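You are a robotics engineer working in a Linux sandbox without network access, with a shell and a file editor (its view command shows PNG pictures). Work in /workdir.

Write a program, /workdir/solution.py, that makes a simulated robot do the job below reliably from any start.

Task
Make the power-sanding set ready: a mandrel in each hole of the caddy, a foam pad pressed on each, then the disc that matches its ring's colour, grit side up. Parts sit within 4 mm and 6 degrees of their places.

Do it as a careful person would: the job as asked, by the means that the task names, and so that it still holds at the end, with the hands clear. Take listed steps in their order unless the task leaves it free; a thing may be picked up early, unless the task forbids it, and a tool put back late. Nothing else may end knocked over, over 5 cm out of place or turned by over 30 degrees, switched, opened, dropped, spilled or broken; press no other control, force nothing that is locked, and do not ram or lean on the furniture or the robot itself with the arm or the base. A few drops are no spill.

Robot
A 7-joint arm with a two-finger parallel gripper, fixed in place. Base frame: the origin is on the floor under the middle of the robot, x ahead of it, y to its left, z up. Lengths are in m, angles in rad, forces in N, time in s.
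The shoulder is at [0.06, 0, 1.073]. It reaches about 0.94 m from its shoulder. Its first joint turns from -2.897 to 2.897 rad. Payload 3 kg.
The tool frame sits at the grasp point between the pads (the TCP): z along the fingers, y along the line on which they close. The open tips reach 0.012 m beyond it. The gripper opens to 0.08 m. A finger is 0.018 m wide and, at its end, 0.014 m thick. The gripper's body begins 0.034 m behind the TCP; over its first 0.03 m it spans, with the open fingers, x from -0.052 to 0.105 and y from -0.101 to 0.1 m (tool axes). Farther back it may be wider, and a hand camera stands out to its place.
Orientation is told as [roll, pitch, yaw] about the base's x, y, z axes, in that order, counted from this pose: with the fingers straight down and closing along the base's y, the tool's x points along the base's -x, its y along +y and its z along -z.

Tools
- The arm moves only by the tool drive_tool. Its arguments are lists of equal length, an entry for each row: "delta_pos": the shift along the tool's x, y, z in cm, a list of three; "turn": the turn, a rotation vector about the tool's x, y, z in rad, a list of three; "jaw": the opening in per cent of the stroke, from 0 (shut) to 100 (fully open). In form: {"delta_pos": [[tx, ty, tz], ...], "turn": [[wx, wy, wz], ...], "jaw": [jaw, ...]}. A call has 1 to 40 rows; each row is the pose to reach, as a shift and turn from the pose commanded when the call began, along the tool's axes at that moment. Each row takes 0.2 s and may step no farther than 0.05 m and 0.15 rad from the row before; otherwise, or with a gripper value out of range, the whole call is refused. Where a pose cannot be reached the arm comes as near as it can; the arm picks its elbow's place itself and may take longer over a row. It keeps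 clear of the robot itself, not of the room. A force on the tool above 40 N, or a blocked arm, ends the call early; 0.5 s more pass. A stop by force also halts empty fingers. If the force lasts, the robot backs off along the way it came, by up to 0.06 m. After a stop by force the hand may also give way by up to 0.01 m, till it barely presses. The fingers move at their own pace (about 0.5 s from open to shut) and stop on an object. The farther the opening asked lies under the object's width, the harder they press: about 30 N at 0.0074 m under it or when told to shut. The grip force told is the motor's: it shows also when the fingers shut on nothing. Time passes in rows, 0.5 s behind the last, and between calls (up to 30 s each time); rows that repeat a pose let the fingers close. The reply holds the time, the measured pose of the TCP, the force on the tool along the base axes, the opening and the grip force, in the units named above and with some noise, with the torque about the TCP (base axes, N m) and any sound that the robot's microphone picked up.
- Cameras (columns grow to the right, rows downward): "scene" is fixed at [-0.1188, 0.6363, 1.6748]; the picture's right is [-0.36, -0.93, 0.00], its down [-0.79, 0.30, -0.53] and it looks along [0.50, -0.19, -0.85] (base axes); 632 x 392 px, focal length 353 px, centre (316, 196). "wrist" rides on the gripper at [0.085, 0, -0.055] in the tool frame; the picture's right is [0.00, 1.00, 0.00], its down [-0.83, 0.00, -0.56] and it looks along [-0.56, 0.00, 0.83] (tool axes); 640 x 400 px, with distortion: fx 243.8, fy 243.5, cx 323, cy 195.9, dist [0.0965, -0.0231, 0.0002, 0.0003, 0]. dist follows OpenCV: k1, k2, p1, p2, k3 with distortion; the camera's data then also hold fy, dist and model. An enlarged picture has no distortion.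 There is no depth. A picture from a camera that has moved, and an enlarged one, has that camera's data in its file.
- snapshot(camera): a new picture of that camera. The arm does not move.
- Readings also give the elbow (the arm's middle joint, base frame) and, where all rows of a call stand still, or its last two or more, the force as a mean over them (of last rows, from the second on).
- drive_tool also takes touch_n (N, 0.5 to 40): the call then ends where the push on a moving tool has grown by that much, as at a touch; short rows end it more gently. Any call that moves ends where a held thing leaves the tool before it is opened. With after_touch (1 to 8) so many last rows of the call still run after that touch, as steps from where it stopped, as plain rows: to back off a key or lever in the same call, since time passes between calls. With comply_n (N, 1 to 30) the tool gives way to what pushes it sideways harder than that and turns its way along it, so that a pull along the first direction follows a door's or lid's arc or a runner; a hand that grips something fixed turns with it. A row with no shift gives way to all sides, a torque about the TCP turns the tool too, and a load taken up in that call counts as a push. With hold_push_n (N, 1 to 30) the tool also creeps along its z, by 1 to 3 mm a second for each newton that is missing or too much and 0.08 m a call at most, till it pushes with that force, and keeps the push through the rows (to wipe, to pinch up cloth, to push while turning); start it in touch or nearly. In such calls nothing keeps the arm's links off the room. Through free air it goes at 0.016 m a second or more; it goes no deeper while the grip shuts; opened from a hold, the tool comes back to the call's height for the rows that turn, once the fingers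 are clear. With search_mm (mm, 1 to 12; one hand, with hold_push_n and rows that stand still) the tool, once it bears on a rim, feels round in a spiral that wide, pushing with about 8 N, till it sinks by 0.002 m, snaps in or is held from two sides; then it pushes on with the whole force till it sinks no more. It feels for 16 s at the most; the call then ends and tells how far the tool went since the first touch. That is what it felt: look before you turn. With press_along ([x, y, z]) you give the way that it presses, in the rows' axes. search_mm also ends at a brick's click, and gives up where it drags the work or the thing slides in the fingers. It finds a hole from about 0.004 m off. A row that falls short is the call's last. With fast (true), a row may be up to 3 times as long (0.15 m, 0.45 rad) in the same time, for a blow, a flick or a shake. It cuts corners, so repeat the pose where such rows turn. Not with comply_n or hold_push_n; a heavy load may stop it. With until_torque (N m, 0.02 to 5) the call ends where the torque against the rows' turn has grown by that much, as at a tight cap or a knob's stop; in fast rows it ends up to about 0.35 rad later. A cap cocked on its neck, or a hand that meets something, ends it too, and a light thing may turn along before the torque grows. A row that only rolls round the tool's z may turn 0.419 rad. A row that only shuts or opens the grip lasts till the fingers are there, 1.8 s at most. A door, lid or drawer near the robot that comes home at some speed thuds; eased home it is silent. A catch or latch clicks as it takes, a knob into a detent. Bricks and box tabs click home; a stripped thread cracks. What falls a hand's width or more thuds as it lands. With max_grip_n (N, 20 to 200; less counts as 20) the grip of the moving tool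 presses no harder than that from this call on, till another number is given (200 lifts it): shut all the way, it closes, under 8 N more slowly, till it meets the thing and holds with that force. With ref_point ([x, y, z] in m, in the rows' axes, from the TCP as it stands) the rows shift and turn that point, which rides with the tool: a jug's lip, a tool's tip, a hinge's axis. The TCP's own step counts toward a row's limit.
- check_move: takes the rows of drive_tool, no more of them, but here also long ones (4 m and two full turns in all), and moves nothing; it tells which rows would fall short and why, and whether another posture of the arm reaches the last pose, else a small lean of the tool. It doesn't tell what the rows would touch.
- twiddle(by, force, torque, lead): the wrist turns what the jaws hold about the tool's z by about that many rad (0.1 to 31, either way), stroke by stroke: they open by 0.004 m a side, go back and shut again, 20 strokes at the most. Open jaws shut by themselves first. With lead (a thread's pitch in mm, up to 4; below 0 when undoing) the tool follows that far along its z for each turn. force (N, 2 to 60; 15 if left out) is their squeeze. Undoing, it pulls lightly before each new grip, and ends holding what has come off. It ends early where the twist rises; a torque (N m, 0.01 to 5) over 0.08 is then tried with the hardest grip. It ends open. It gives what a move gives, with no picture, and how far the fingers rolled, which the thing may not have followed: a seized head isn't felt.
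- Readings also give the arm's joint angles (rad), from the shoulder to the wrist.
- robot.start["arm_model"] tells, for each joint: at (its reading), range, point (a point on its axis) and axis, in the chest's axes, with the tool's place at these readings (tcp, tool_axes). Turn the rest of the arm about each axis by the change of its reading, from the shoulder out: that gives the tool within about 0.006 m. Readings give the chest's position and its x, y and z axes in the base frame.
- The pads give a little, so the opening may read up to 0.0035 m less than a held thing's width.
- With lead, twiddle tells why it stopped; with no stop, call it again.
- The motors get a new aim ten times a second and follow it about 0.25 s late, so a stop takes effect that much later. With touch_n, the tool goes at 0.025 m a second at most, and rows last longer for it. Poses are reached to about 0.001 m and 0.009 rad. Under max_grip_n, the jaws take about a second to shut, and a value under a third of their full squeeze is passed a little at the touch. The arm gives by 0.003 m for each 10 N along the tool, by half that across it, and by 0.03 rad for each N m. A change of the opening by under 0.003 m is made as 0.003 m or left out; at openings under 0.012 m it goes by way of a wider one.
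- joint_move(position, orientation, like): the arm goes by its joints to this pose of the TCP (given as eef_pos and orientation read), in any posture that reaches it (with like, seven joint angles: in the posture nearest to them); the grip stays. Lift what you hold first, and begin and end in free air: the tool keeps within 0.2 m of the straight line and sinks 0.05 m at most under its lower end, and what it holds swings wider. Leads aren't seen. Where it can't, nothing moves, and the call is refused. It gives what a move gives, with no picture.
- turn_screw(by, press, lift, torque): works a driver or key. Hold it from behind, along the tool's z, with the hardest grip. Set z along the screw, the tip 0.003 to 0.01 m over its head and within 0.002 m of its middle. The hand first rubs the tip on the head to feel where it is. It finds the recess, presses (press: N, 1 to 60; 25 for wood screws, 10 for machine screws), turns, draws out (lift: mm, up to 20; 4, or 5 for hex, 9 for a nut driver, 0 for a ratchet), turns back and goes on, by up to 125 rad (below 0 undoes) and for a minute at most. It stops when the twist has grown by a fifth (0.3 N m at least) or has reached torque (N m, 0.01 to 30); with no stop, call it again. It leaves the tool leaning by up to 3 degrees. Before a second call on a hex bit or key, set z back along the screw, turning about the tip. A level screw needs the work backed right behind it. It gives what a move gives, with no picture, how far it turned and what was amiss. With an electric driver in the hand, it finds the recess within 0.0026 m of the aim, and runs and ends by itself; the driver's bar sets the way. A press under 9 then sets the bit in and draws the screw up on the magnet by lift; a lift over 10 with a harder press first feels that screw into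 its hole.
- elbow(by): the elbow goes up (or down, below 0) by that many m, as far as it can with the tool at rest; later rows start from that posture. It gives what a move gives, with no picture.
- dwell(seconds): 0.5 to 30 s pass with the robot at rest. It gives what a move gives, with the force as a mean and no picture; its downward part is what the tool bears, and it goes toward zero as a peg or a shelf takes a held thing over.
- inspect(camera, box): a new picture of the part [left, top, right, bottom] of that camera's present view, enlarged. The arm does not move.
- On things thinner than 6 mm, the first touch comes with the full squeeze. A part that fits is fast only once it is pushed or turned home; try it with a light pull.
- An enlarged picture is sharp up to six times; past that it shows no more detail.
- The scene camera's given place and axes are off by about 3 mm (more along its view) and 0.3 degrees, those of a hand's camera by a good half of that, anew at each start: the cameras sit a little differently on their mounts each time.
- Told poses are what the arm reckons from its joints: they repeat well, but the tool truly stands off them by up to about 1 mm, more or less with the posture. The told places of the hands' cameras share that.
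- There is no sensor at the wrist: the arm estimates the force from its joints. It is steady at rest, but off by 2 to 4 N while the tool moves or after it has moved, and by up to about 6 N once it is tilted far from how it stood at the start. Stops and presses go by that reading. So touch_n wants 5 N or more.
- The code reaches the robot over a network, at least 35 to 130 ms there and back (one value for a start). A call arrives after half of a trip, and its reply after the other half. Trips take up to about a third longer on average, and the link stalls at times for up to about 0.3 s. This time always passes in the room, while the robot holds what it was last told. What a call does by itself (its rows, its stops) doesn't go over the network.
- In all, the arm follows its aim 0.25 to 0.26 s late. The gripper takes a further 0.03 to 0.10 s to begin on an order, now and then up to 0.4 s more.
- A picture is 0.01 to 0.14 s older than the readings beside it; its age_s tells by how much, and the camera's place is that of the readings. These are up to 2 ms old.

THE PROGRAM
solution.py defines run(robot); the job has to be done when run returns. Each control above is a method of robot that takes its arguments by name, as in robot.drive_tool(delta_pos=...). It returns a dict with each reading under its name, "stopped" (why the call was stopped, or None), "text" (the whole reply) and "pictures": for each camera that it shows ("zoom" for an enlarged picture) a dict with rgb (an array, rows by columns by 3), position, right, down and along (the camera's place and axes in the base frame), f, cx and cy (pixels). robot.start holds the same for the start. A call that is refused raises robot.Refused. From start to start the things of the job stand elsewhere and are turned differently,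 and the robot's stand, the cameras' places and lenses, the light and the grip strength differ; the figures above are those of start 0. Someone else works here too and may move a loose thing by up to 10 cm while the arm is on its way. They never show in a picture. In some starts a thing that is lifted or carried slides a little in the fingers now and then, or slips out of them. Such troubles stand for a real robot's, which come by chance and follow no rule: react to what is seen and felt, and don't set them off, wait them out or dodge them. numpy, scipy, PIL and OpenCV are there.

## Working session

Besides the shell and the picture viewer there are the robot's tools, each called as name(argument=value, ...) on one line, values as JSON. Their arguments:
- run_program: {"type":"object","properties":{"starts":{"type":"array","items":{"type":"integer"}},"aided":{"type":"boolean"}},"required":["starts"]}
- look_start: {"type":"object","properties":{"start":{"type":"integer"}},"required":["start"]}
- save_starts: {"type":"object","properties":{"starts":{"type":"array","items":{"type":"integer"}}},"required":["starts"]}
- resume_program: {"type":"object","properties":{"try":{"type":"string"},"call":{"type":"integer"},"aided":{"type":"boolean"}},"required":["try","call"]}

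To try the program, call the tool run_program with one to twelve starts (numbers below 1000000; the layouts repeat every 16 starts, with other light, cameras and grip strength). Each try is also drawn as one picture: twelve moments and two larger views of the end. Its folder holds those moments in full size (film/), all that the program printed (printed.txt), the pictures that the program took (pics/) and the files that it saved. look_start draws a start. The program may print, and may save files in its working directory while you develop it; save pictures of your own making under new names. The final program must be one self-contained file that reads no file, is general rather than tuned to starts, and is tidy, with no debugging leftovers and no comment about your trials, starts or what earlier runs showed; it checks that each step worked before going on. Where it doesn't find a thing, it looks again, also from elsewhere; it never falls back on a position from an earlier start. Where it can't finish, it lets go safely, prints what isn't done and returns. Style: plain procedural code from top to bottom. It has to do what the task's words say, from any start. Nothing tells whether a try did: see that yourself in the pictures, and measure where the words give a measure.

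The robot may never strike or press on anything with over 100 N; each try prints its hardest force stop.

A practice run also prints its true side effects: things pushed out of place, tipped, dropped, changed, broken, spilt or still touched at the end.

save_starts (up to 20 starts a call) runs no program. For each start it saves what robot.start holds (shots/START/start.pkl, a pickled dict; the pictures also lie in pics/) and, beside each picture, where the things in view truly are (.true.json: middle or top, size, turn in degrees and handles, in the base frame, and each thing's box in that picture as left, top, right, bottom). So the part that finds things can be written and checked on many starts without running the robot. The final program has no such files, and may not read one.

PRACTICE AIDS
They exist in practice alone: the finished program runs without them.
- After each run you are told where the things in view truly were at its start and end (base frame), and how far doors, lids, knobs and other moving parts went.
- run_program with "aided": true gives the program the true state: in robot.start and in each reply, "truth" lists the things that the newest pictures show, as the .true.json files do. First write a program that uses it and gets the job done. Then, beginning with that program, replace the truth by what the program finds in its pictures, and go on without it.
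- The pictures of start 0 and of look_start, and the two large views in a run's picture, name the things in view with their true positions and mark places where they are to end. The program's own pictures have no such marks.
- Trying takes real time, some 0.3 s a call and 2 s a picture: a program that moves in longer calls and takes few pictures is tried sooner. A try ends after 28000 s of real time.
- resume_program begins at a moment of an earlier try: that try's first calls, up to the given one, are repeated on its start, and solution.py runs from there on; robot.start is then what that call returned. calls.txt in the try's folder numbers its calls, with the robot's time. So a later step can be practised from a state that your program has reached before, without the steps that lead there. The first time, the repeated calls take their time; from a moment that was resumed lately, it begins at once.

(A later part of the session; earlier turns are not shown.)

```bash
cd /workdir && ls && wc -l src/*.py && cat build.sh && cat src/a_head.py src/b_see.py
```

```text
build.sh
pics
runs
shots
solution.py
src
start0
tmp
   65 src/a_head.py
  376 src/b_see.py
  218 src/c_find.py
  288 src/d_move.py
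  578 src/e_job.py
  122 src/z_dev.py
 1647 total
#!/bin/sh
# ./build.sh dev -> with logging appendix;  ./build.sh -> final program
cd /workdir
if [ "$1" = dev ]; then cat src/[a-y]_*.py src/z_dev.py $2 > solution.py; else cat src/[a-y]_*.py > solution.py; fi
python3 -m py_compile solution.py && rm -rf __pycache__ && wc -l solution.py
"""Makes the power-sanding set ready: six mandrels, then six foam pads, then six discs.

Every part is found in the pictures, measured by fitting its rims to the edges in a close look,
measured again in the hand, and checked once more where it was put.
"""
from functools import lru_cache
from types import SimpleNamespace as Record

import cv2
import numpy as np
from scipy.ndimage import maximum_filter1d
from scipy.optimize import linear_sum_assignment
from scipy.spatial.transform import Rotation

UP = np.array([0.0, 0.0, 1.0])

# The parts, in the order in which they go on: the radius and the depth under the top face of each circular edge.
PROFILE = {
    "mandrel": [(0.025, 0.0), (0.025, 0.0014), (0.025, 0.0096), (0.0094, 0.016), (0.0081, 0.023), (0.003, 0.023), (0.003, 0.0465)],
    "pad": [(0.025, 0.0), (0.025, 0.011), (0.0246, 0.012)],
    "disc": [(0.026, 0.0), (0.026, 0.0038), (0.026, 0.005)],
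}
KINDS = list(PROFILE)
THICKNESS = {"mandrel": 0.0096, "pad": 0.012, "disc": 0.005}
RISE = {"mandrel": 0.023, "pad": 0.012, "disc": 0.005}
SHANK = 0.024
HUES = {"red": 3, "yellow": 46, "green": 135, "blue": 215, "purple": 275}
COLOURS = [*HUES, "white"]
KIND_OF = {"black": "mandrel", "orange": "pad", **{colour: "disc" for colour in COLOURS}}
REST_HEIGHT = {"mandrel": 0.047, "pad": 0.012, "disc": 0.02}

# The caddy, about the middle of its six holes and with the red ring's row first, and the things around it.
HOLES = np.array([[x, y, 0.0] for y in (0.046, -0.046) for x in (-0.08, 0.0, 0.08)])
RING_RADIUS = 0.034
CADDY_MIDDLE, CADDY_HALF, CADDY_HEIGHT = (0.0, -0.008, 0.0), (0.125, 0.095), 0.036
TRAY_HEIGHT = 0.009
BAR_PITCH, BAR_HALF, BAR_HEIGHT = 0.085, (0.015, 0.071), 0.033
CARD_WIDTH, CARD_HEIGHT, CARD_LEAN = 0.42, 0.275, 0.14
WOOD_HUE, MAT_HUE = 34, 130
CELL, SEARCH_STEP = 0.003, 0.002

# Overviews: the direction from the caddy's, the distance from the shoulder and the hand's lean.
STATIONS = [((0.0, 0.6, -0.3), (0.55, 0.6, -0.22), (0.5, 0.54, -0.55), (-0.5, 0.54, -0.55), (-0.55, 0.6, -0.22)),
            ((0.0, 0.54, -0.55), (0.35, 0.7, -0.1), (0.7, 0.55, -0.3), (-0.35, 0.7, -0.1), (-0.7, 0.55, -0.3))]

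# The robot.
SHOULDER = np.array([0.06, 0.0, 1.073])
DOWN = np.diag([-1.0, 1.0, -1.0])
REACH = (0.28, 0.716)
WRIST_MIDDLE, WRIST_RANGE = 0.87, 2.5
STROKE = 0.08
FINGER_END, FINGER_HALF = 0.012, 0.009
MARGIN, WALL_MARGIN = 0.012, 0.05

# How the parts are handled: jaw openings, leans of the hand, and the push that makes a part fast.
OPEN, RELEASE = 0.068, 0.058
GRIP = {"mandrel": 0.032, "pad": 0.035, "disc": 0.046}
GRIP_DEPTH = {"mandrel": 0.003, "pad": 0.006, "disc": 0.0065}
LEANS = np.radians([0, -10, 10, -18, 18, -26, 26, -33, 33, -39, 39, -45, 45, -52])
STEEP_LEANS = np.radians([54, -60, 63, -70, 72, -80, 81, 90])
TIPPING = {"mandrel": 1.8, "pad": 1.15, "disc": 1.3}
ROLL_PUSH = 0.004
PRESS = 15


# ---------------------------------------------------------------- geometry

def unit(v):
    return v / np.linalg.norm(v, axis=-1, keepdims=True)


def turn(rotvec):
    return Rotation.from_rotvec(rotvec).as_matrix()


def heading(angle):
    return np.array([np.cos(angle), np.sin(angle), 0.0])


def azimuth(point):
    """The direction in which a point lies from the shoulder."""
    return np.arctan2(point[1] - SHOULDER[1], point[0] - SHOULDER[0])


def angle_between(a, b):
    return float(np.arccos(np.clip(a @ b, -1, 1)))


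def swing(axis):
    """The rotation vector of the shortest turn that takes the vertical to this axis."""
    side = np.cross(UP, axis)
    size = np.linalg.norm(side)
    return angle_between(UP, axis) * (side / size if size > 1e-9 else heading(0))


def spokes(axis, count):
    """Unit vectors evenly around an axis."""
    angles = (np.arange(count) + 0.5) * 2 * np.pi / count
    return np.stack([np.cos(angles), np.sin(angles), 0 * angles], 1) @ turn(swing(axis)).T


AROUND = spokes(UP, 72)


def box_corners(low, high):
    return np.array([[x, y, z] for x in (low[0], high[0]) for y in (low[1], high[1]) for z in (low[2], high[2])])


def part_at(kind, middle, axis):
    """A part, given by the middle of its wide end and by its axis, which points out of its top face."""
    return Record(kind=kind, top=middle + THICKNESS[kind] / 2 * axis, axis=axis)


def middle_of(part):
    return part.top - THICKNESS[part.kind] / 2 * part.axis


def part_points(part):
    """Points on the edges of a part."""
    return np.vstack([part.top - depth * part.axis + radius * spokes(part.axis, 16) for radius, depth in PROFILE[part.kind]])


# ---------------------------------------------------------------- pictures

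def camera_axes(picture):
    return np.array([picture["right"], picture["down"], picture["along"]], float)


def make_view(picture, gain=1.0, mount=np.zeros(6)):
    """A picture with its colours balanced and its camera's place corrected."""
    axes = camera_axes(picture)
    rgb = cv2.GaussianBlur(picture["rgb"].astype(np.float32), (0, 0), 0.9) * np.float32(gain) / 255
    mix = np.float32([[1 / 3, 1 / 3, 1 / 3], [1.3, -1.3, 0], [0.6, 0.6, -1.2]])
    return Record(eye=np.array(picture["position"]) + mount[:3] @ axes, axes=turn(mount[3:]) @ axes,
                  focal=np.array([picture["f"], picture.get("fy", picture["f"])]),
                  centre=np.array([picture["cx"], picture["cy"]]) - 0.5,
                  dist=picture.get("dist", np.zeros(5)), rgb=rgb, tones=rgb @ mix.T,
                  clear=np.ones(rgb.shape[:2], np.uint8))


def project(view, points):
    """Pixel positions of points; those behind the camera land far outside the picture."""
    local = (points - view.eye) @ view.axes.T
    flat = local[..., :2] / np.maximum(local[..., 2:], 0.005)
    r2 = np.minimum((flat ** 2).sum(-1, keepdims=True), 3.0)
    k1, k2, _, _, k3 = view.dist
    return view.centre + view.focal * flat * (1 + r2 * (k1 + r2 * (k2 + r2 * k3)))


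def sample(image, pixels):
    """The image's values at a 2-d array of pixel positions, zero outside it."""
    return cv2.remap(image, np.float32(pixels), None, cv2.INTER_LINEAR)


def is_clear(view, pixels):
    height, width = view.clear.shape
    inside = ((pixels > 2) & (pixels < [width - 3, height - 3])).all(-1)
    return inside & (sample(view.clear, pixels.reshape(-1, *pixels.shape[-2:])).reshape(inside.shape) > 0)


def hide(view, points):
    """Marks the outline of these points as showing nothing of interest."""
    pixels = np.clip(project(view, points), -5000, 5000)
    cv2.fillConvexPoly(view.clear, cv2.convexHull(np.int32(pixels.round())), 0)


def level_grid(centre, half, step):
    """A square of points on the level plane through centre, indexed by [y, x]."""
    span = np.arange(-half, half + step / 2, step)
    x, y = np.meshgrid(span, span)
    return np.stack([x, y, 0 * x], -1) + centre


def from_above(view, grid):
    """The picture laid on a level grid: its colours and where it shows anything."""
    pixels = project(view, grid)
    return sample(view.rgb, pixels), is_clear(view, pixels)


def at_height(view, point, height):
    """Where the line of sight to a point meets a level plane."""
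    return view.eye + (point - view.eye) * (height - view.eye[2]) / (point[2] - view.eye[2])


def disk(radius):
    return cv2.getStructuringElement(cv2.MORPH_ELLIPSE, (2 * int(radius) + 1,) * 2)


def tidy(mask, operation, radius):
    return cv2.morphologyEx(np.uint8(mask), operation, disk(radius)) > 0


def hue_gap(hue, other):
    return np.abs((hue - other + 180) % 360 - 180)


def has_colour(rgb, colour):
    """Which pixels may show a part of this colour, in light or in shade."""
    hue, saturation, value = cv2.split(cv2.cvtColor(np.float32(rgb), cv2.COLOR_RGB2HSV))
    if colour == "black":
        return (value < 0.15) | ((saturation < 0.24) & (value < 0.42))
    if colour == "white":
        return (saturation < 0.24) & (value > 0.28)
    return (hue_gap(hue, HUES.get(colour, WOOD_HUE)) < 25) & (saturation > (0.48 if colour == "orange" else 0.24))


def median_colour(view, points):
    """Hue, saturation and value that the picture shows at these points."""
    pixels = project(view, points)[None]
    rgb = np.median(sample(view.rgb, pixels)[0], axis=0)
    return cv2.cvtColor(np.float32([[rgb]]), cv2.COLOR_RGB2HSV)[0, 0]


# ---------------------------------------------------------------- fitting models to edges

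def nearest_edges(view, pixels, normals, reach):
    """For each pixel, the distance along its normal to the best edge within reach, and its contrast."""
    steps = np.arange(-int(reach) - 3, int(reach) + 4)
    across = normals[:, ::-1] * [1, -1]
    lines = pixels[:, None] + steps[None, :, None] * normals[:, None]
    profile = sum(sample(view.tones, lines + side * across[:, None]) for side in (-1.5, 0, 1.5)) / 3
    slope = np.linalg.norm(profile[:, 2:] - profile[:, :-2], axis=2)
    before, here, after = slope[:, :-2], slope[:, 1:-1], slope[:, 2:]
    contrast = here / (profile[:, 2:-2, 0] + 0.08) * ((here >= before) & (here > after))
    contrast *= is_clear(view, lines[:, 2:-2])
    steps = steps[2:-2]
    best = np.argmax(contrast / (contrast + 0.2) * np.exp(-0.7 * (steps / reach) ** 2), axis=1)
    rows = np.arange(len(best))
    bend = np.minimum(before - 2 * here + after, -1e-9)[rows, best]
    return steps[best] + np.clip(0.5 * (before - after)[rows, best] / bend, -1, 1), contrast[rows, best]


def fit_edges(views, model, start, spread, reaches):
    """Moves a model's parameters until its edges lie on those of the pictures.

    model(parameters, view) gives points on its edges, their directions and their weights (0 if hidden).
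    spread is how far each parameter is expected from start; reaches are the search widths in metres.
    Returns the parameters and the share of the edges that was found.
    """
    values, spread = np.array(start, float), np.array(spread, float)
    share = 0.0
    for reach in reaches:
        slopes, gaps, trust, scales, found, total = [], [], [], [], 0.0, 0.0
        for view in views:
            points, directions, weights = model(values, view)
            pixels = project(view, points)
            use = (weights > 0) & is_clear(view, pixels[None])[0]
            if use.sum() < 8:
                continue
            pixels = pixels[use]
            normals = unit(project(view, (points + 1e-4 * directions)[use]) - pixels)[:, ::-1] * [1, -1]
            size = view.focal[0] / max(np.median((points[use] - view.eye) @ view.axes[2]), 0.02)
            width = max(reach * size, 2.0)
            gap, contrast = nearest_edges(view, pixels, normals, width)
            shifted = [project(view, model(values + step, view)[0][use]) for step in np.diag(spread * 1e-3)]
            slopes.append(np.stack([((s - pixels) * normals).sum(1) * 1e3 for s in shifted], 1))
            sure = np.clip((contrast - 0.02) / 0.04, 0, 1)
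            gaps.append(gap)
            trust.append(weights[use] * sure)
            scales.append(np.full(len(gap), 0.2 + width / 5))
            found += (weights[use] * sure * np.clip(2 - np.abs(gap) / max(0.8, 0.0002 * size), 0, 1)).sum()
            total += weights[use].sum()
        if not slopes:
            return values, 0.0
        slopes, gaps, trust, scales = map(np.concatenate, (slopes, gaps, trust, scales))
        share = found / max(total, 30)
        step = np.zeros(len(values))
        for looseness in (3, 1.5, 1, 1):
            weights = trust / (1 + ((gaps - slopes @ step) / (scales * looseness)) ** 2) ** 2 / (2 * scales) ** 2
            step = np.linalg.solve(slopes.T @ (weights[:, None] * slopes) + np.eye(len(values)),
                                   slopes.T @ (weights * gaps) - (values - start) / spread)
        values = values + step * spread
    return values, share


@lru_cache
def flanks(kind):
    """Radius and depth of points along the steep stretches of a part's profile, two millimetres apart."""
    profile = np.array(PROFILE[kind])
    return np.vstack([np.linspace(upper, lower, int((lower - upper)[1] / 0.002) + 2)[1:-1]
                      for upper, lower in zip(profile, profile[1:]) if (lower - upper)[1] > abs(lower - upper)[0]])


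def part_edges(kind, eye):
    """An upright part's edges about its middle, as seen from eye: its outline counts most."""
    half = THICKNESS[kind] / 2
    profile = np.array([(0.0, 0.0), *PROFILE[kind], (0.0, PROFILE[kind][-1][1])])
    radius, depth = profile[1:-1].T[..., None]
    circles = radius[..., None] * AROUND + (half - depth)[..., None] * UP
    outward, upward = ((eye - circles) * AROUND).sum(2), (eye - circles)[..., 2]
    out, down = np.diff(profile, axis=0).T[..., None]
    facing = np.int32(down[:-1] * outward + out[:-1] * upward > 0) + (down[1:] * outward + out[1:] * upward > 0)
    facing[(facing == 1) & (out[:-1] * down[1:] < down[:-1] * out[1:])] = 0

    toward = eye * [1, 1, 0] + 1e-9
    width, level = flanks(kind).T[..., None]
    cosine = np.minimum(width / np.linalg.norm(toward), 0.99)
    sine = np.sqrt(1 - cosine ** 2)
    lines = [width * (cosine * unit(toward) + sign * sine * np.cross(UP, unit(toward))) + (half - level) * UP for sign in (-1, 1)]

    points = np.vstack([*circles, *lines])
    directions = np.vstack([*[np.cross(UP, AROUND)] * len(circles), [UP] * 2 * len(width)])
    weights = np.append(np.choose(facing, [0.0, 1.0, 0.3]) * radius / radius[0], [sine * (1 - unit(eye)[2] ** 2)] * 2)
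    under = -half - points[:, 2]
    crossing = points + (eye - points) * (under / np.maximum(eye[2] - points[:, 2], 1e-6))[:, None]
    weights[(under > 0.001) & (np.linalg.norm(crossing[:, :2], axis=1) < radius[0] + 0.001)] = 0
    return points, directions, weights


def fit_part(views, part, reach=0.006, spread=(0.01, 0.01, 0.01, 0.1, 0.1), across=heading(0), width=None):
    """Fits a part's pose to the pictures.

    spread is how far it may be shifted along, and tilted about, its own axes, of which y lies along across.
    width is what a soft part is squeezed to, roughly along across.
    """
    ahead = unit(np.cross(across, part.axis) + 1e-6)
    frame = np.column_stack([ahead, np.cross(part.axis, ahead), part.axis])

    def pose(values):
        return middle_of(part) + frame @ values[:3], frame @ turn([*values[3:5], 0])

    def model(values, view):
        middle, shape = pose(values)
        if width:
            line = heading(np.pi / 2 + values[6])
            shape = shape @ (np.eye(3) + np.outer(line, line) * (values[5] / PROFILE[part.kind][0][0] / 2 - 1))
        points, directions, weights = part_edges(part.kind, np.linalg.solve(shape, view.eye - middle))
        return middle + points @ shape.T, directions @ shape.T, weights

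    start, spread = ([0] * 5 + [width, 0], [*spread, 0.0001, 0.1]) if width else ([0] * 5, spread)
    values, share = fit_edges(views, model, start, spread, [*np.geomspace(reach, 0.0005, 6), 0.0004, 0.0004])
    middle, axes = pose(values)
    return Record(**vars(part_at(part.kind, middle, axes[:, 2])), share=share)


def hole_places(pose):
    """The holes of a caddy whose pose is x, y, z and yaw."""
    return HOLES @ turn(pose[3] * UP).T + pose[:3]


def ring_edges(middles):
    points = np.vstack([middle + RING_RADIUS * AROUND for middle in middles])
    return points, np.tile(np.cross(UP, AROUND), (len(middles), 1)), np.ones(len(points))


def fit_caddy(views, pose, reach=0.012, height_spread=0.02):
    return fit_edges(views, lambda values, view: ring_edges(hole_places(values)), pose,
                     [0.02, 0.02, height_spread, 0.1], np.geomspace(reach, 0.0006, 8))


def fit_mount(views, pose):
    """Finds the caddy's pose together with how the hand's camera sits on its mount."""
    def model(values, view):
        points, directions, weights = ring_edges(hole_places(values))
        local = ((points - view.eye) @ view.axes.T - values[4:7]) @ turn(values[7:]).T
        return view.eye + local @ view.axes, directions, weights

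    values, share = fit_edges(views, model, [*pose, *np.zeros(6)], [0.02] * 3 + [0.1] + [0.002] * 3 + [0.003] * 3,
                              np.geomspace(0.008, 0.0005, 9))
    return values[:4], values[4:], share


def edge_field(view, grid):
    """How the edges run at the points of a grid: their doubled angle, as two images."""
    tones = sample(view.tones, project(view, grid))
    gx, gy = cv2.Sobel(tones, -1, 1, 0) / 8, cv2.Sobel(tones, -1, 0, 1) / 8
    power = (gx ** 2 + gy ** 2).sum(2) + (0.04 * (tones[..., 0] + 0.1)) ** 2
    return np.dstack([(gx ** 2 - gy ** 2).sum(2), 2 * (gx * gy).sum(2)]) / power[..., None]


@lru_cache
def templates(kind):
    """Axes all round, and for each the edge field of a part that is seen from straight above."""
    count, half, eye = 300, 22, 0.25 * UP
    levels = 1 - (2 * np.arange(count if kind == "mandrel" else count // 2 + 8) + 1) / count
    axes = [np.sqrt(1 - z ** 2) * heading(2.4 * index) + z * UP for index, z in enumerate(levels)]
    fields = []
    for axis in axes:
        frame = turn(swing(axis))
        points, directions, weights = part_edges(kind, eye @ frame)
        points, (dx, dy, _) = points @ frame.T, frame @ directions.T
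        column, row = np.int32(points[:, :2] * eye[2] / (eye[2] - points[:, 2:]) / SEARCH_STEP + half + 0.5).clip(0, 2 * half).T
        length = np.hypot(dx, dy) + 1e-9
        field = np.zeros((2 * half + 1, 2 * half + 1, 2), np.float32)
        np.add.at(field, (row, column), np.stack([dy ** 2 - dx ** 2, -2 * dx * dy], 1) * (weights / length)[:, None])
        fields.append(cv2.GaussianBlur(field, (0, 0), 0.6) / (weights @ length + 40))
    return np.array(axes), np.array(fields)


def search_part(view, colour, point, heights):
    """The likeliest poses, in any posture, of a part that shows near a point and lies between two heights."""
    kind = KIND_OF[colour]
    axes, fields = templates(kind)
    frame = turn(swing(unit(view.eye - point)))
    size, slack = fields.shape[1], 12
    offsets = level_grid(np.zeros(3), (size // 2 + slack) * SEARCH_STEP, SEARCH_STEP) @ frame.T
    far, near = (np.linalg.norm(at_height(view, point, min(height, view.eye[2] - 0.03)) - view.eye) for height in heights)
    guesses = []
    for distance in np.geomspace(near, far, int(np.log(far / near) / 0.08) + 2):
        grid = view.eye - distance * frame[:, 2] + offsets
        field = edge_field(view, grid) * is_clear(view, project(view, grid))[..., None]
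        windows = np.lib.stride_tricks.sliding_window_view(field, fields.shape[1:])
        scores = windows.reshape(-1, fields[0].size) @ fields.reshape(len(axes), -1).T
        inner = np.s_[size // 2:-(size // 2), size // 2:-(size // 2)]
        coloured = cv2.blur(np.float32(has_colour(from_above(view, grid)[0], colour)), (5, 5))
        scores *= np.clip(2 * coloured[inner], 0, 1).reshape(-1, 1)
        middles = grid[inner].reshape(-1, 3)
        guesses += [(scores[:, k].max(), middles[scores[:, k].argmax()], frame @ axes[k]) for k in np.argsort(-scores.max(0))[:12]]
    chosen = []
    for _, middle, axis in sorted(guesses, key=lambda guess: -guess[0]):
        if all(angle_between(axis, other.axis) > 0.25 or np.linalg.norm(middle - middle_of(other)) > 0.025 for other in chosen):
            chosen.append(part_at(kind, middle, axis))
    return chosen[:7]


def search_caddy(view, centre, half, heights):
    """Looks for the pattern of six rings on level planes. Returns the best pose and its share of edges."""
    step = 0.003
    offsets = level_grid(np.zeros(3), RING_RADIUS + 3 * step, step)
    ring = np.exp(-0.5 * ((np.linalg.norm(offsets, axis=2) - RING_RADIUS) / (0.7 * step)) ** 2)
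    double = 2 * np.arctan2(offsets[..., 1], offsets[..., 0])
    yaws = np.radians(np.arange(0, 180, 2))
    patterns = np.array([hole_places(np.array([0, 0, 0, yaw])) for yaw in yaws])
    guesses = []
    for height in heights:
        grid = level_grid(np.array([*centre[:2], height]), half, step)
        field = edge_field(view, grid)
        response = (cv2.filter2D(field[..., 0], -1, ring * np.cos(double))
                    + cv2.filter2D(field[..., 1], -1, ring * np.sin(double))) / np.float32(ring.sum())
        near = cv2.dilate(response, disk(1))
        peaks = np.flatnonzero(response == cv2.dilate(response, disk(8)))
        peaks = grid.reshape(-1, 3)[peaks[np.argsort(-response.flat[peaks])[:8]]]
        middles = (peaks[:, None, None] - patterns[None]).reshape(-1, 3)
        turns = np.broadcast_to(np.arange(len(yaws))[None, :, None], (len(peaks), len(yaws), 6)).ravel()
        scores = sample(near, (middles[:, None] + patterns[turns] - grid[0, 0])[..., :2] / step).mean(1)
        best = np.argmax(scores)
        guesses.append((scores[best], [*middles[best], yaws[turns[best]]]))
    fits = [fit_caddy([view], pose, 0.008) for _, pose in sorted(guesses, reverse=True)[:3]]
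    return max(fits, key=lambda fit: fit[1])
```

```bash
cd /workdir && cat src/c_find.py
```

```text
# ---------------------------------------------------------------- finding things

def block(centre, yaw=0.0, half=(0.0, 0.0), radius=0.0, slope=0.0):
    """Something that stands on the table: a rounded rectangle about centre, which lies in its top."""
    return Record(centre=np.array(centre), yaw=yaw, half=np.array(half), radius=radius, slope=slope)


def block_around(cells, grid):
    """The smallest rectangular block that holds these cells of a grid, with its x along its length."""
    centre, size, angle = cv2.minAreaRect(np.float32(grid[cells][:, :2]))
    return block([*centre, grid[0, 0, 2]], np.radians(angle + 90 * (size[0] < size[1])), np.sort(size)[::-1] / 2)


def offsets_from(thing, points):
    """How far each point lies beside a block, and how far above it."""
    local = (points - thing.centre) @ turn(thing.yaw * UP)
    x, y = np.abs(local[..., 0]) - thing.half[0], np.abs(local[..., 1]) - thing.half[1]
    beside = np.hypot(np.maximum(x, 0), np.maximum(y, 0)) + np.minimum(np.maximum(x, y), 0) - thing.radius
    return beside, local[..., 2] - thing.slope * local[..., 1]


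def gaps_to(thing, points):
    """How far each point stays clear of a block."""
    beside, above = offsets_from(thing, points)
    return np.maximum(beside, above / np.hypot(1, thing.slope))


def blobs(mask, least):
    """The connected pieces of a mask that have at least so many cells."""
    count, labels, stats, _ = cv2.connectedComponentsWithStats(np.uint8(mask))
    return [labels == label for label in range(1, count) if stats[label, cv2.CC_STAT_AREA] >= least]


def colour_masks(job, view, grid):
    """Sorts the cells of a level grid by the colour that the view shows there, judged against the table's."""
    rgb, seen = from_above(view, grid)
    hue, saturation, value = cv2.split(cv2.cvtColor(rgb, cv2.COLOR_RGB2HSV))
    around = level_grid(np.array([*view.eye[:2], job.table]), 0.5, 0.01)
    rgb, usable = from_above(view, around)
    hsv = cv2.cvtColor(rgb, cv2.COLOR_RGB2HSV)[usable & (gaps_to(caddy_block(job), around) > 0.02)]
    wooden = hsv[(hue_gap(hsv[:, 0], WOOD_HUE) < 12) & (hsv[:, 1] > 0.2) & (hsv[:, 1] < 0.5) & (hsv[:, 2] > 0.2)]
    wood = np.median(wooden, axis=0) if len(wooden) > 20 else (WOOD_HUE, 0.4, 0.5)
    light = value / wood[2]
    masks = {name: (hue_gap(hue, middle) < 18) & (saturation > 0.3) & (light > 0.5) for name, middle in HUES.items()}
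    masks["yellow"] &= (hue > wood[0] + 7) & (saturation > 0.5)
    masks["white"] = (saturation < 0.14) & (light > 1.15)
    masks["pale"] = (saturation < 0.16) & (light > 0.9)
    masks["black"] = (saturation < 0.18) & (light < 0.42)
    masks["dim"] = (saturation < 0.1) & (light < 0.6)
    masks["orange"] = (hue_gap(hue, wood[0]) < 7) & (saturation > wood[1] + 0.1) & (light > 0.6)
    masks["wood"] = (hue_gap(hue, wood[0]) < 12) & (saturation > 0.2) & (light > 0.8)
    masks["mat"] = (hue_gap(hue, MAT_HUE) < 70) & (saturation > 0.03) & (saturation < 0.3) & (np.abs(light - 0.65) < 0.3)
    return {name: mask & seen for name, mask in masks.items()}


def caddy_block(job):
    return block(job.caddy[:3] + turn(job.caddy[3] * UP) @ CADDY_MIDDLE, job.caddy[3], CADDY_HALF)


def read_rings(views, pose):
    """The colours of the caddy's rings, and the white balance that the white one gives."""
    circles = hole_places(pose)[:, None] + 0.6 * RING_RADIUS * spokes(UP, 24)
    samples = np.hstack([sample(view.rgb, project(view, circles)) for view in views])
    shown = np.hstack([is_clear(view, project(view, circles)) for view in views])
    rgb = np.array([np.median(ring[seen] if seen.any() else ring, axis=0) for ring, seen in zip(samples, shown)])
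    white = rgb[np.argmax(rgb.min(1))]
    gain = white.mean() / white
    hue, saturation, _ = cv2.cvtColor(np.float32([rgb * gain]), cv2.COLOR_RGB2HSV)[0].T
    costs = [hue_gap(hue, middle) + 90 * (saturation < 0.15) for middle in HUES.values()] + [200 * saturation]
    _, order = linear_sum_assignment(np.transpose(costs))
    return [COLOURS[index] for index in order], gain


def vote(job, views, height, colour, rivals):
    """A level grid round the caddy, and the cells that more views show in this colour than in a rival one."""
    grid = level_grid(np.array([*job.caddy[:2], job.table + height]), 0.7, CELL)
    masks = [colour_masks(job, view, grid) for view in views]
    return grid, sum(np.int32(mask[colour]) - sum(mask[rival] for rival in rivals) for mask in masks) > 0


def find_card(job, views):
    """The instruction card, found by its lower edge, as a sloping block; None if it doesn't show."""
    grid, paper = vote(job, views, 0.0, "pale", ["wood"])
    paper = np.float32(tidy(paper, cv2.MORPH_CLOSE, 2))
    offsets = level_grid(np.zeros(3), 80 * CELL, CELL)
    ahead = azimuth(job.caddy)
    best = (0.5, None, None)
    for yaw in ahead + np.radians(np.arange(-75, 75, 1.5)):
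        along, back = np.abs(offsets @ heading(yaw - np.pi / 2)), offsets @ heading(yaw)
        inside = (along < CARD_WIDTH / 2) & (back >= 0) & (back < 0.01)
        outside = (along < CARD_WIDTH / 2 + 0.02) & (np.abs(back) < 0.01) & ~inside
        scores = cv2.filter2D(paper, -1, inside / inside.sum() - 1.5 * outside / outside.sum())
        if scores.max() > best[0]:
            best = (scores.max(), yaw, grid.reshape(-1, 3)[np.argmax(scores)])
    _, yaw, foot = best
    if foot is None:
        return None
    middle = foot + (CARD_LEAN * heading(yaw) + CARD_HEIGHT * UP) / 2
    return block(middle, yaw - np.pi / 2, [CARD_WIDTH / 2 + 0.005, CARD_LEAN / 2], 0.0, CARD_HEIGHT / CARD_LEAN)


def card_corners(card):
    corners = box_corners([*-card.half, 0], [*card.half, 0])
    corners[:, 2] = card.slope * corners[:, 1]
    return corners @ turn(card.yaw * UP).T + card.centre


def find_rack(grid, wood, tray):
    """The three wooden bars of the mandrels' rack, if a tray holds them."""
    def score(middle):
        return sample(wood, (middle + cells - grid[0, 0])[..., :2] / CELL).mean()

    frame = turn(tray.yaw * UP)
    bars = np.outer([-BAR_PITCH, 0, BAR_PITCH], frame[:, 0])
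    cells = bars[:, None] + (level_grid(np.zeros(3), 1, 0.125) * [*BAR_HALF, 0]).reshape(-1, 3) @ frame.T
    middle = max(level_grid(np.array([*tray.centre[:2], grid[0, 0, 2]]), 0.012, 0.002).reshape(-1, 3), key=score)
    return [block(middle + bar, tray.yaw, BAR_HALF) for bar in bars] if score(middle) > 0.45 else []


def find_trays(job, views):
    """Blocks for the trays and for the rack in one of them."""
    grid, mat = vote(job, views, TRAY_HEIGHT, "mat", ["wood"])
    mat = tidy(tidy(mat, cv2.MORPH_OPEN, 2), cv2.MORPH_CLOSE, 0.035 / CELL)
    trays = [block_around(cells, grid) for cells in blobs(mat, 0.015 / CELL ** 2)]
    trays = [block(tray.centre, tray.yaw, tray.half + 0.005) for tray in trays if tray.half[0] < 0.22]
    grid, wood = vote(job, views, BAR_HEIGHT, "wood", ["mat"])
    return trays + [bar for tray in trays for bar in find_rack(grid, np.float32(wood), tray)]


def find_table(job, views):
    """The table's top, as far as the views show it."""
    grid, wood = vote(job, views, 0.0, "wood", ["black"])
    wood = tidy(tidy(wood, cv2.MORPH_OPEN, 3), cv2.MORPH_CLOSE, 0.03 / CELL)
    return block_around(max(blobs(wood, 1), key=np.sum), grid)


def walls_at(tabletop):
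    """Tall blocks at the table's two ends, where a wall or a machine may stand."""
    beyond = (tabletop.half[0] + 1) * heading(tabletop.yaw)
    return [block(tabletop.centre + side * beyond + 2 * UP, tabletop.yaw, [1 + WALL_MARGIN, 2]) for side in (-1, 1)]


def inside_table(job, points):
    """How far points lie within the table's edges."""
    return -offsets_from(job.tabletop, points)[0]


def face_colour(view, part):
    """The colour of the face that a part turns to the camera."""
    hue, saturation, value = median_colour(view, middle_of(part) + 0.016 * spokes(part.axis, 24))
    if saturation < 0.24 or value < 0.15:
        return "black" if value < (0.28 if part.kind == "disc" else 0.42) else "white"
    return min([*HUES.items(), ("orange", WOOD_HUE)], key=lambda colour: hue_gap(hue, colour[1]))[0]


def fit_resting(job, views, part):
    """Fits a loose part, and marks the fit down if it sinks into the table, floats, or doesn't show the part's colour."""
    fit, view = fit_part(views, part), views[-1]
    points, doubt = part_points(fit), 0.025 * np.linalg.norm(view.eye - fit.top)
    itself = [other for other in job.loose if other.kind == part.kind and np.linalg.norm(other.top - part.top) < 0.03]
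    afloat = min(gaps_to(thing, points).min() for thing in obstacles(job, itself)) - 0.012
    sunk = job.table - points[:, 2].min()
    face = middle_of(fit) + np.linspace(0.004, 0.022, 4)[:, None, None] * spokes(fit.axis, 16)
    filled = has_colour(sample(view.rgb, project(view, face)), part.colour).mean()
    fit.colour, fit.share = part.colour, fit.share - 15 * max(sunk - doubt, afloat - doubt, 0) - max(0.7 - filled, 0)
    fit.top = at_height(view, fit.top, fit.top[2] + max(sunk, 0))
    fit.trust = fit.share - np.linalg.norm(view.eye - fit.top)
    return fit


def measure_part(job, views, part):
    """Fits a part from where it is believed to be, and searches all postures if that fits badly."""
    def fit_from(middle, axis):
        return fit_resting(job, views, Record(**vars(part_at(part.kind, middle, axis)), colour=part.colour))

    best = fit_resting(job, views, part)
    if best.share < 0.85:
        guesses = search_part(views[-1], part.colour, middle_of(part), job.table + np.array([0.003, 0.085]))
        found = max((fit_from(middle_of(guess), guess.axis) for guess in guesses), key=lambda fit: fit.share)
        middle, sight = middle_of(found), unit(views[-1].eye - middle_of(found))
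        mirrored = found.axis - 2 * (found.axis @ sight) * sight
        for fit in (fit_from(at_height(views[-1], middle, job.table + REST_HEIGHT[part.kind]), UP), fit_from(middle, UP),
                    found, fit_from(middle, mirrored if part.kind == "mandrel" else -mirrored)):
            if fit.share > best.share + 0.04:
                best = fit
    return best


def spot_parts(job, view, centre, half):
    """The parts that a view shows within a square about centre."""
    step = 0.002
    grid = level_grid(np.array([*centre[:2], job.table + 0.025]), half, step)
    masks = colour_masks(job, view, grid)
    parts = []
    for colour, kind in [*KIND_OF.items(), ("dim", "mandrel")]:
        hole = job.rings.index(colour) if kind == "disc" else None
        if all(len(stack) > KINDS.index(kind) for stack in (job.stacks if hole is None else [job.stacks[hole]])):
            continue
        mask = tidy(masks[colour], cv2.MORPH_CLOSE, 1)
        depth = cv2.GaussianBlur(cv2.distanceTransform(np.uint8(mask), cv2.DIST_L2, 5) * step, (0, 0), 1.5)
        peaks = (depth == cv2.dilate(depth, disk(10))) & (depth > (0.008 if kind == "mandrel" else 0.011)) & (depth < 0.04)
        for point in grid[peaks]:
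            if (inside_table(job, point) < -0.03
                    or any(np.linalg.norm(at_height(view, middle_of(other), point[2]) - point) < 0.025 for other in parts)
                    or (kind == "disc" and len(job.stacks[hole]) < 2
                        and np.linalg.norm(at_height(view, point, job.caddy[2]) - hole_places(job.caddy)[hole]) < RING_RADIUS)):
                continue
            part = part_at(kind, at_height(view, point, job.table + REST_HEIGHT[kind]), UP)
            part.colour = "black" if colour == "dim" else colour
            part = (fit_resting if colour == "dim" else measure_part)(job, [view], part)
            if (part.share > (0.75 if colour == "dim" else 0.6) and face_colour(view, part) == part.colour
                    and inside_table(job, at_height(view, middle_of(part), job.table)) > 0.01
                    and middle_of(part)[2] - job.table < 0.11
                    and all(np.linalg.norm(middle_of(part) - middle_of(other)) > 0.02 for other in parts)):
                parts.append(part)
    return parts
```

```bash
cd /workdir && cat src/d_move.py
```

```text
# ---------------------------------------------------------------- the hand and the room it needs

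def hand_boxes(opening):
    """Boxes round the hand in the tool's frame, each with the spacing of its sample points: fingers first."""
    boxes = []
    for side in (-1, 1):
        inner = side * opening / 2
        boxes += [([-FINGER_HALF, inner, -0.008], [FINGER_HALF, inner + side * 0.014, FINGER_END], 0.007),
                  ([-0.012, inner, -0.034], [0.012, inner + side * 0.028, -0.008], 0.01)]
    return boxes + [([-0.054, -0.105, -0.11], [0.035, 0.105, -0.032], 0.02),
                    ([0.035, -0.028, -0.11], [0.11, 0.028, -0.031], 0.02),
                    ([-0.075, -0.1, -0.26], [0.075, 0.1, -0.11], 0.05)]


def hand_points(opening):
    points = []
    for low, high, spacing in hand_boxes(opening):
        lines = [np.linspace(a, b, int(np.ceil(abs(b - a) / spacing)) + 1) for a, b in zip(low, high)]
        cloud = np.stack(np.meshgrid(*lines), -1).reshape(-1, 3)
        points.append(cloud[(np.isclose(cloud, low) | np.isclose(cloud, high)).any(1)])
    return np.vstack(points)


def fingertips(job):
    """Points along the inner edges of the fingers' ends, in the tool's frame."""
    half = job.reading["gripper_width"] / 2
    return np.array([[x, y, FINGER_END] for x in np.linspace(-FINGER_HALF, FINGER_HALF, 7) for y in (-half, half)])


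def part_block(part):
    points = part_points(part)
    centre = (points.min(0) + points.max(0)) / 2
    return block([*centre[:2], points[:, 2].max()], radius=np.linalg.norm((points - centre)[:, :2], axis=1).max())


def obstacles(job, spare=()):
    """All that stands on the table, as blocks, but for the parts to spare."""
    parts = [part for part in job.loose if part.share > 0.7] + [part for stack in job.stacks for part in stack]
    blocks = [block([0, 0, job.table], half=[2, 2]), *job.trays]
    if job.caddy is not None:
        blocks.append(caddy_block(job))
    blocks += [part_block(part) for part in parts if not any(part is other for other in spare)]
    if job.card:
        blocks.append(block(job.card.centre + 0.015 * UP, job.card.yaw, job.card.half, 0.005, job.card.slope))
    return blocks


def clearances(blocks, opening, poses):
    """The gap between the hand and each block, for each pose of the hand: [block, pose]."""
    positions, axes = map(np.array, zip(*poses))
    cloud = np.einsum("pij,nj->pni", axes, hand_points(opening)) + positions[:, None]
    near = [thing for thing in blocks if gaps_to(thing, positions).min() < 0.3]
    return np.array([gaps_to(thing, cloud).min(1) for thing in near] + [np.ones(len(positions))])


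def stretch_of(position, axes):
    """How far the wrist is from the shoulder with the tool at this pose."""
    wrist = position - 0.207 * axes[:, 2] - SHOULDER
    return np.hypot(wrist @ axes[:, 2], np.linalg.norm(np.cross(wrist, axes[:, 2])) - 0.088)


def coordinates(position, axes):
    """A pose as its position, its tilt and its yaw, which is counted within the wrist's range."""
    tilt = swing(-axes[:, 2])
    level = turn(-tilt) @ axes @ DOWN
    middle = azimuth(position) + WRIST_MIDDLE
    yaw = middle + (np.arctan2(level[1, 0], level[0, 0]) - middle + np.pi) % (2 * np.pi) - np.pi
    return np.array([*position, *tilt, yaw])


def pose_at(values):
    return values[:3], turn(values[3:6]) @ turn(values[6] * UP) @ DOWN


def rotation_between(axes, other):
    return Rotation.from_matrix(axes.T @ other).as_rotvec()


def leaning(point, lean):
    """A grip: an upright thing with its top at this point of the tool's frame, the hand leaning against it."""
    return Record(top=np.array(point, float), axis=np.array([-np.sin(lean), 0.0, -np.cos(lean)]))


def best_pose(job, grip, top, axis, opening, blocks, prefer=None):
    """The hand's best pose that brings a grip onto top and axis, of all turns about that axis; None if none is."""
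    upright = turn(-swing(DOWN @ grip.axis)) @ DOWN
    prefer = coordinates(job.position, job.axes)[6] - azimuth(job.position) if prefer is None else prefer
    options = []
    for spin in np.radians(np.arange(0, 360, 7.5)):
        axes = turn(swing(axis)) @ turn(spin * UP) @ upright
        position = top - axes @ grip.top
        yaw = coordinates(position, axes)[6] - azimuth(position)
        stretch = stretch_of(position, axes)
        failed = any(np.linalg.norm(position - other.position) < 0.03
                     and np.linalg.norm(rotation_between(axes, other.axes)) < 0.3 for other in job.out_of_reach)
        if REACH[0] < stretch < REACH[1] and abs(yaw - WRIST_MIDDLE) < WRIST_RANGE and axes[2, 2] < -0.4 and not failed:
            wrist_bend = 1.5 * (stretch - 0.15) - np.arcsin(axes[:, 2] @ heading(azimuth(position)))
            cost = (np.exp((stretch - REACH[1]) / 0.005) + 3 * max(0.2 - wrist_bend, 0) + 0.08 * abs(yaw - prefer)
                    + 0.02 * (yaw - WRIST_MIDDLE) ** 2 + 8 * axes[2, 1] ** 2)
            options.append(Record(position=position, axes=axes, cost=cost))
    if not options:
        return None
    gaps = clearances(blocks + job.walls, opening, [(option.position, option.axes) for option in options])
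    for option, crowding, gap in zip(options, 2 * np.exp(-np.maximum(gaps, -0.03) / 0.003).sum(0), gaps.min(0)):
        option.cost, option.gap = option.cost + crowding, gap
    best = min(options, key=lambda option: option.cost)
    return best if best.gap > -0.003 else None


# ---------------------------------------------------------------- moving

def note(job, reply):
    job.reading = reply
    job.position = np.array(reply["eef_pos"], float)
    job.axes = Rotation.from_euler("xyz", reply["orientation"]).as_matrix() @ DOWN


def rows_to(job, poses):
    turns = [np.zeros(3)]
    for _, axes in poses:
        short = rotation_between(job.axes, axes)
        turns.append(min(short, short - 2 * np.pi * unit(short + 1e-9), key=lambda way: np.linalg.norm(way - turns[-1])))
    return dict(delta_pos=[(100 * (position - job.position) @ job.axes).tolist() for position, _ in poses],
                turn=np.array(turns[1:]).tolist(), jaw=[100 * job.jaw / STROKE] * len(poses))


def drive(job, poses, **options):
    """Runs the tool through these poses. Returns whether it went all the way."""
    for first in range(0, len(poses), 20):
        batch = poses[first:first + 20]
        note(job, job.robot.drive_tool(**rows_to(job, batch), **options))
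        if job.reading["stopped"] or np.linalg.norm(job.position - batch[-1][0]) > 0.015:
            return False
    return True


def steps_through(stations, step):
    """Coordinates that lead on from the first station through the others, and rest at the last."""
    steps = []
    for start, end in zip(stations, stations[1:]):
        change = np.abs(end - start)
        count = int(np.ceil(max(np.linalg.norm(change[:3]) / step, (np.linalg.norm(change[3:6]) + change[6]) / 0.115)))
        steps += list(np.linspace(start, end, count + 1)[1:])
    return np.array([*steps, stations[-1]])


def move(job, position, axes=None, step=0.04, **options):
    """Goes straight to a pose."""
    stations = [coordinates(job.position, job.axes), coordinates(position, job.axes if axes is None else axes)]
    return drive(job, [pose_at(values) for values in steps_through(stations, step)], **options)


def stay(job, rows=3, **options):
    """Keeps the pose that is commanded, for the jaws to move or for a steady reading of the force."""
    drive(job, [(job.position, job.axes)] * rows, **options)
    return np.array(job.reading.get("mean force", job.reading["force"]))


def set_jaw(job, *openings):
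    """Takes the jaws through these openings, with the hand at rest."""
    job.jaw = openings[-1]
    rows = rows_to(job, [(job.position, job.axes)] * (len(openings) + 3))
    rows["jaw"][:len(openings)] = [100 * float(opening) / STROKE for opening in openings]
    note(job, job.robot.drive_tool(**rows))


def way_to(job, position, axes, radius):
    """Poses that lead to a pose, drawn in to a radius about the shoulder and lifted over what stands on the way.

    A part is carried low, so that it falls only a little way if it slips.
    """
    stations = np.repeat([coordinates(job.position, job.axes), coordinates(position, axes)], 2, axis=0)
    for station in stations[1:3]:
        station[:2] += (SHOULDER[:2] - station[:2]) * max(0, 1 - radius / np.linalg.norm(station[:2] - SHOULDER[:2]))
    way = np.vstack([stations[0], steps_through(stations, 0.035)])
    points, floor = hand_points(job.jaw), job.table + 0.06
    if job.held:
        way[:-1, 2] = stations[:, 2].min()
        points = np.vstack([points, part_points(job.held)])
        floor = floor if job.held.kind == "mandrel" else job.table + 0.025
    cloud = np.array([points @ frame.T + place for place, frame in map(pose_at, way)])
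    needed = np.zeros(len(way))
    for thing in [*obstacles(job), block(floor * UP, half=[2, 2])]:
        beside, above = offsets_from(thing, cloud)
        lifts = np.where(beside < MARGIN, MARGIN * np.hypot(1, thing.slope) - above, -1).max(1)
        needed = np.maximum(needed, way[:, 2] + lifts)
    heights = np.maximum(way[:, 2], maximum_filter1d(needed, 3))
    way[:, 2] = np.minimum(np.maximum.accumulate(heights), np.maximum.accumulate(heights[::-1])[::-1])
    return [pose_at(values) for values in steps_through([stations[0], *way], 0.045)]


def can_reach(job, poses):
    return "would fall short" not in job.robot.check_move(**rows_to(job, poses[::-(len(poses) // 40 + 1)][::-1]))


def high_pose(job, direction, radius=0.56, lean=-0.22):
    """A pose high over the table, above everything on it."""
    position = np.array([*(SHOULDER + radius * heading(direction))[:2], job.table + 0.39])
    return position, turn(direction * UP) @ DOWN @ turn([0, -lean, 0])


def mend_posture(job):
    """If the empty arm has wound itself up, unwinds it high over the table. Returns whether it did."""
    direction, joints = azimuth(job.position), job.reading["joint angles"]
    if job.held or (abs(joints[0] - direction) < 1.2 and abs(joints[4]) < 1.8):
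        return False
    position, axes = high_pose(job, direction)
    if not drive(job, way_to(job, position, axes, 0.56)):
        move(job, np.array([*job.position[:2], position[2]]))
    try:
        note(job, job.robot.joint_move(position=position.tolist(), like=[direction, 0.2, 0.0, 1.6, 0.0, 1.5, 0.0],
                                       orientation=Rotation.from_matrix(axes @ DOWN).as_euler("xyz").tolist()))
    except job.robot.Refused:
        return False
    return True


def travel(job, position, axes, goal=None):
    """Goes to a pose, or as near above it as is clear, if the arm can then go on to the goal.

    Returns whether the hand got there.
    """
    goal = goal or Record(position=position, axes=axes)
    for _ in range(2):
        ways = [way_to(job, position, axes, radius) for radius in (1.0, 0.7, 0.55)]
        for way in sorted(ways, key=lambda way: len(way) + 100 * max(place[2] for place, _ in way)):
            if clearances(job.walls, job.jaw, way).min() > -WALL_MARGIN / 2 and can_reach(job, [*way, (goal.position, goal.axes)]):
                return drive(job, way)
        if not mend_posture(job):
            break
    job.out_of_reach.append(goal)
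    return False


# ---------------------------------------------------------------- looking

def hand_camera(job):
    """The hand's camera as it stands now, without a picture."""
    return Record(**{**vars(job.camera), "eye": job.position + job.axes @ job.camera.eye, "axes": job.camera.axes @ job.axes.T})


def look(job, point=None, size=0.048):
    """A picture from the hand's camera, enlarged round a point if one is given, with the fingers masked."""
    if point is None:
        reply = job.robot.snapshot(camera="wrist")
    else:
        camera = hand_camera(job)
        limit = np.array(camera.clear.shape[::-1])
        pixels = project(camera, point + size * spokes(unit(camera.eye - point), 12))
        low = np.clip(pixels.min(0), 0, limit - 60)
        reply = job.robot.inspect(camera="wrist", box=np.int32([*low, *np.clip(pixels.max(0), low + 60, limit)]).tolist())
    picture = reply["pictures"]["wrist" if point is None else "zoom"]
    job.axes = Rotation.from_matrix(camera_axes(picture).T @ job.camera.axes).as_matrix()
    job.position = picture["position"] - job.axes @ job.camera.eye
    view = make_view(picture, job.gain, job.mount)
    for low, high, _ in hand_boxes(job.reading["gripper_width"])[:4]:
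        hide(view, box_corners(low, high) @ job.axes.T + job.position)
    if job.card and point is None:
        hide(view, card_corners(job.card))
    return view


def without(view, parts):
    """A view with these parts masked."""
    view = Record(**{**vars(view), "clear": view.clear.copy()})
    for part in parts:
        hide(view, part_points(part))
    return view


def in_hand(job):
    """The held part, in the base frame, as a list: empty if there is none."""
    held = job.held
    return [Record(kind=held.kind, top=job.position + job.axes @ held.top, axis=job.axes @ held.axis)] if held else []


def look_from(job, point, distance, lean=0.0, prefer=None):
    """Brings the hand's camera over a point, with the point well clear of the fingers in its picture."""
    ray = np.array([-np.sin(0.42), 0.0, np.cos(0.42)])
    for more in (0.0, 0.05, 0.1, 0.16):
        for change in (0.0, -0.3, 0.3, -0.6):
            grip = leaning(job.camera.eye + (distance + more) * ray, lean + change)
            pose = best_pose(job, grip, point, UP, job.jaw, obstacles(job), prefer)
            if pose and pose.gap > 0.015 and travel(job, pose.position, pose.axes):
                return True
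    return False
```

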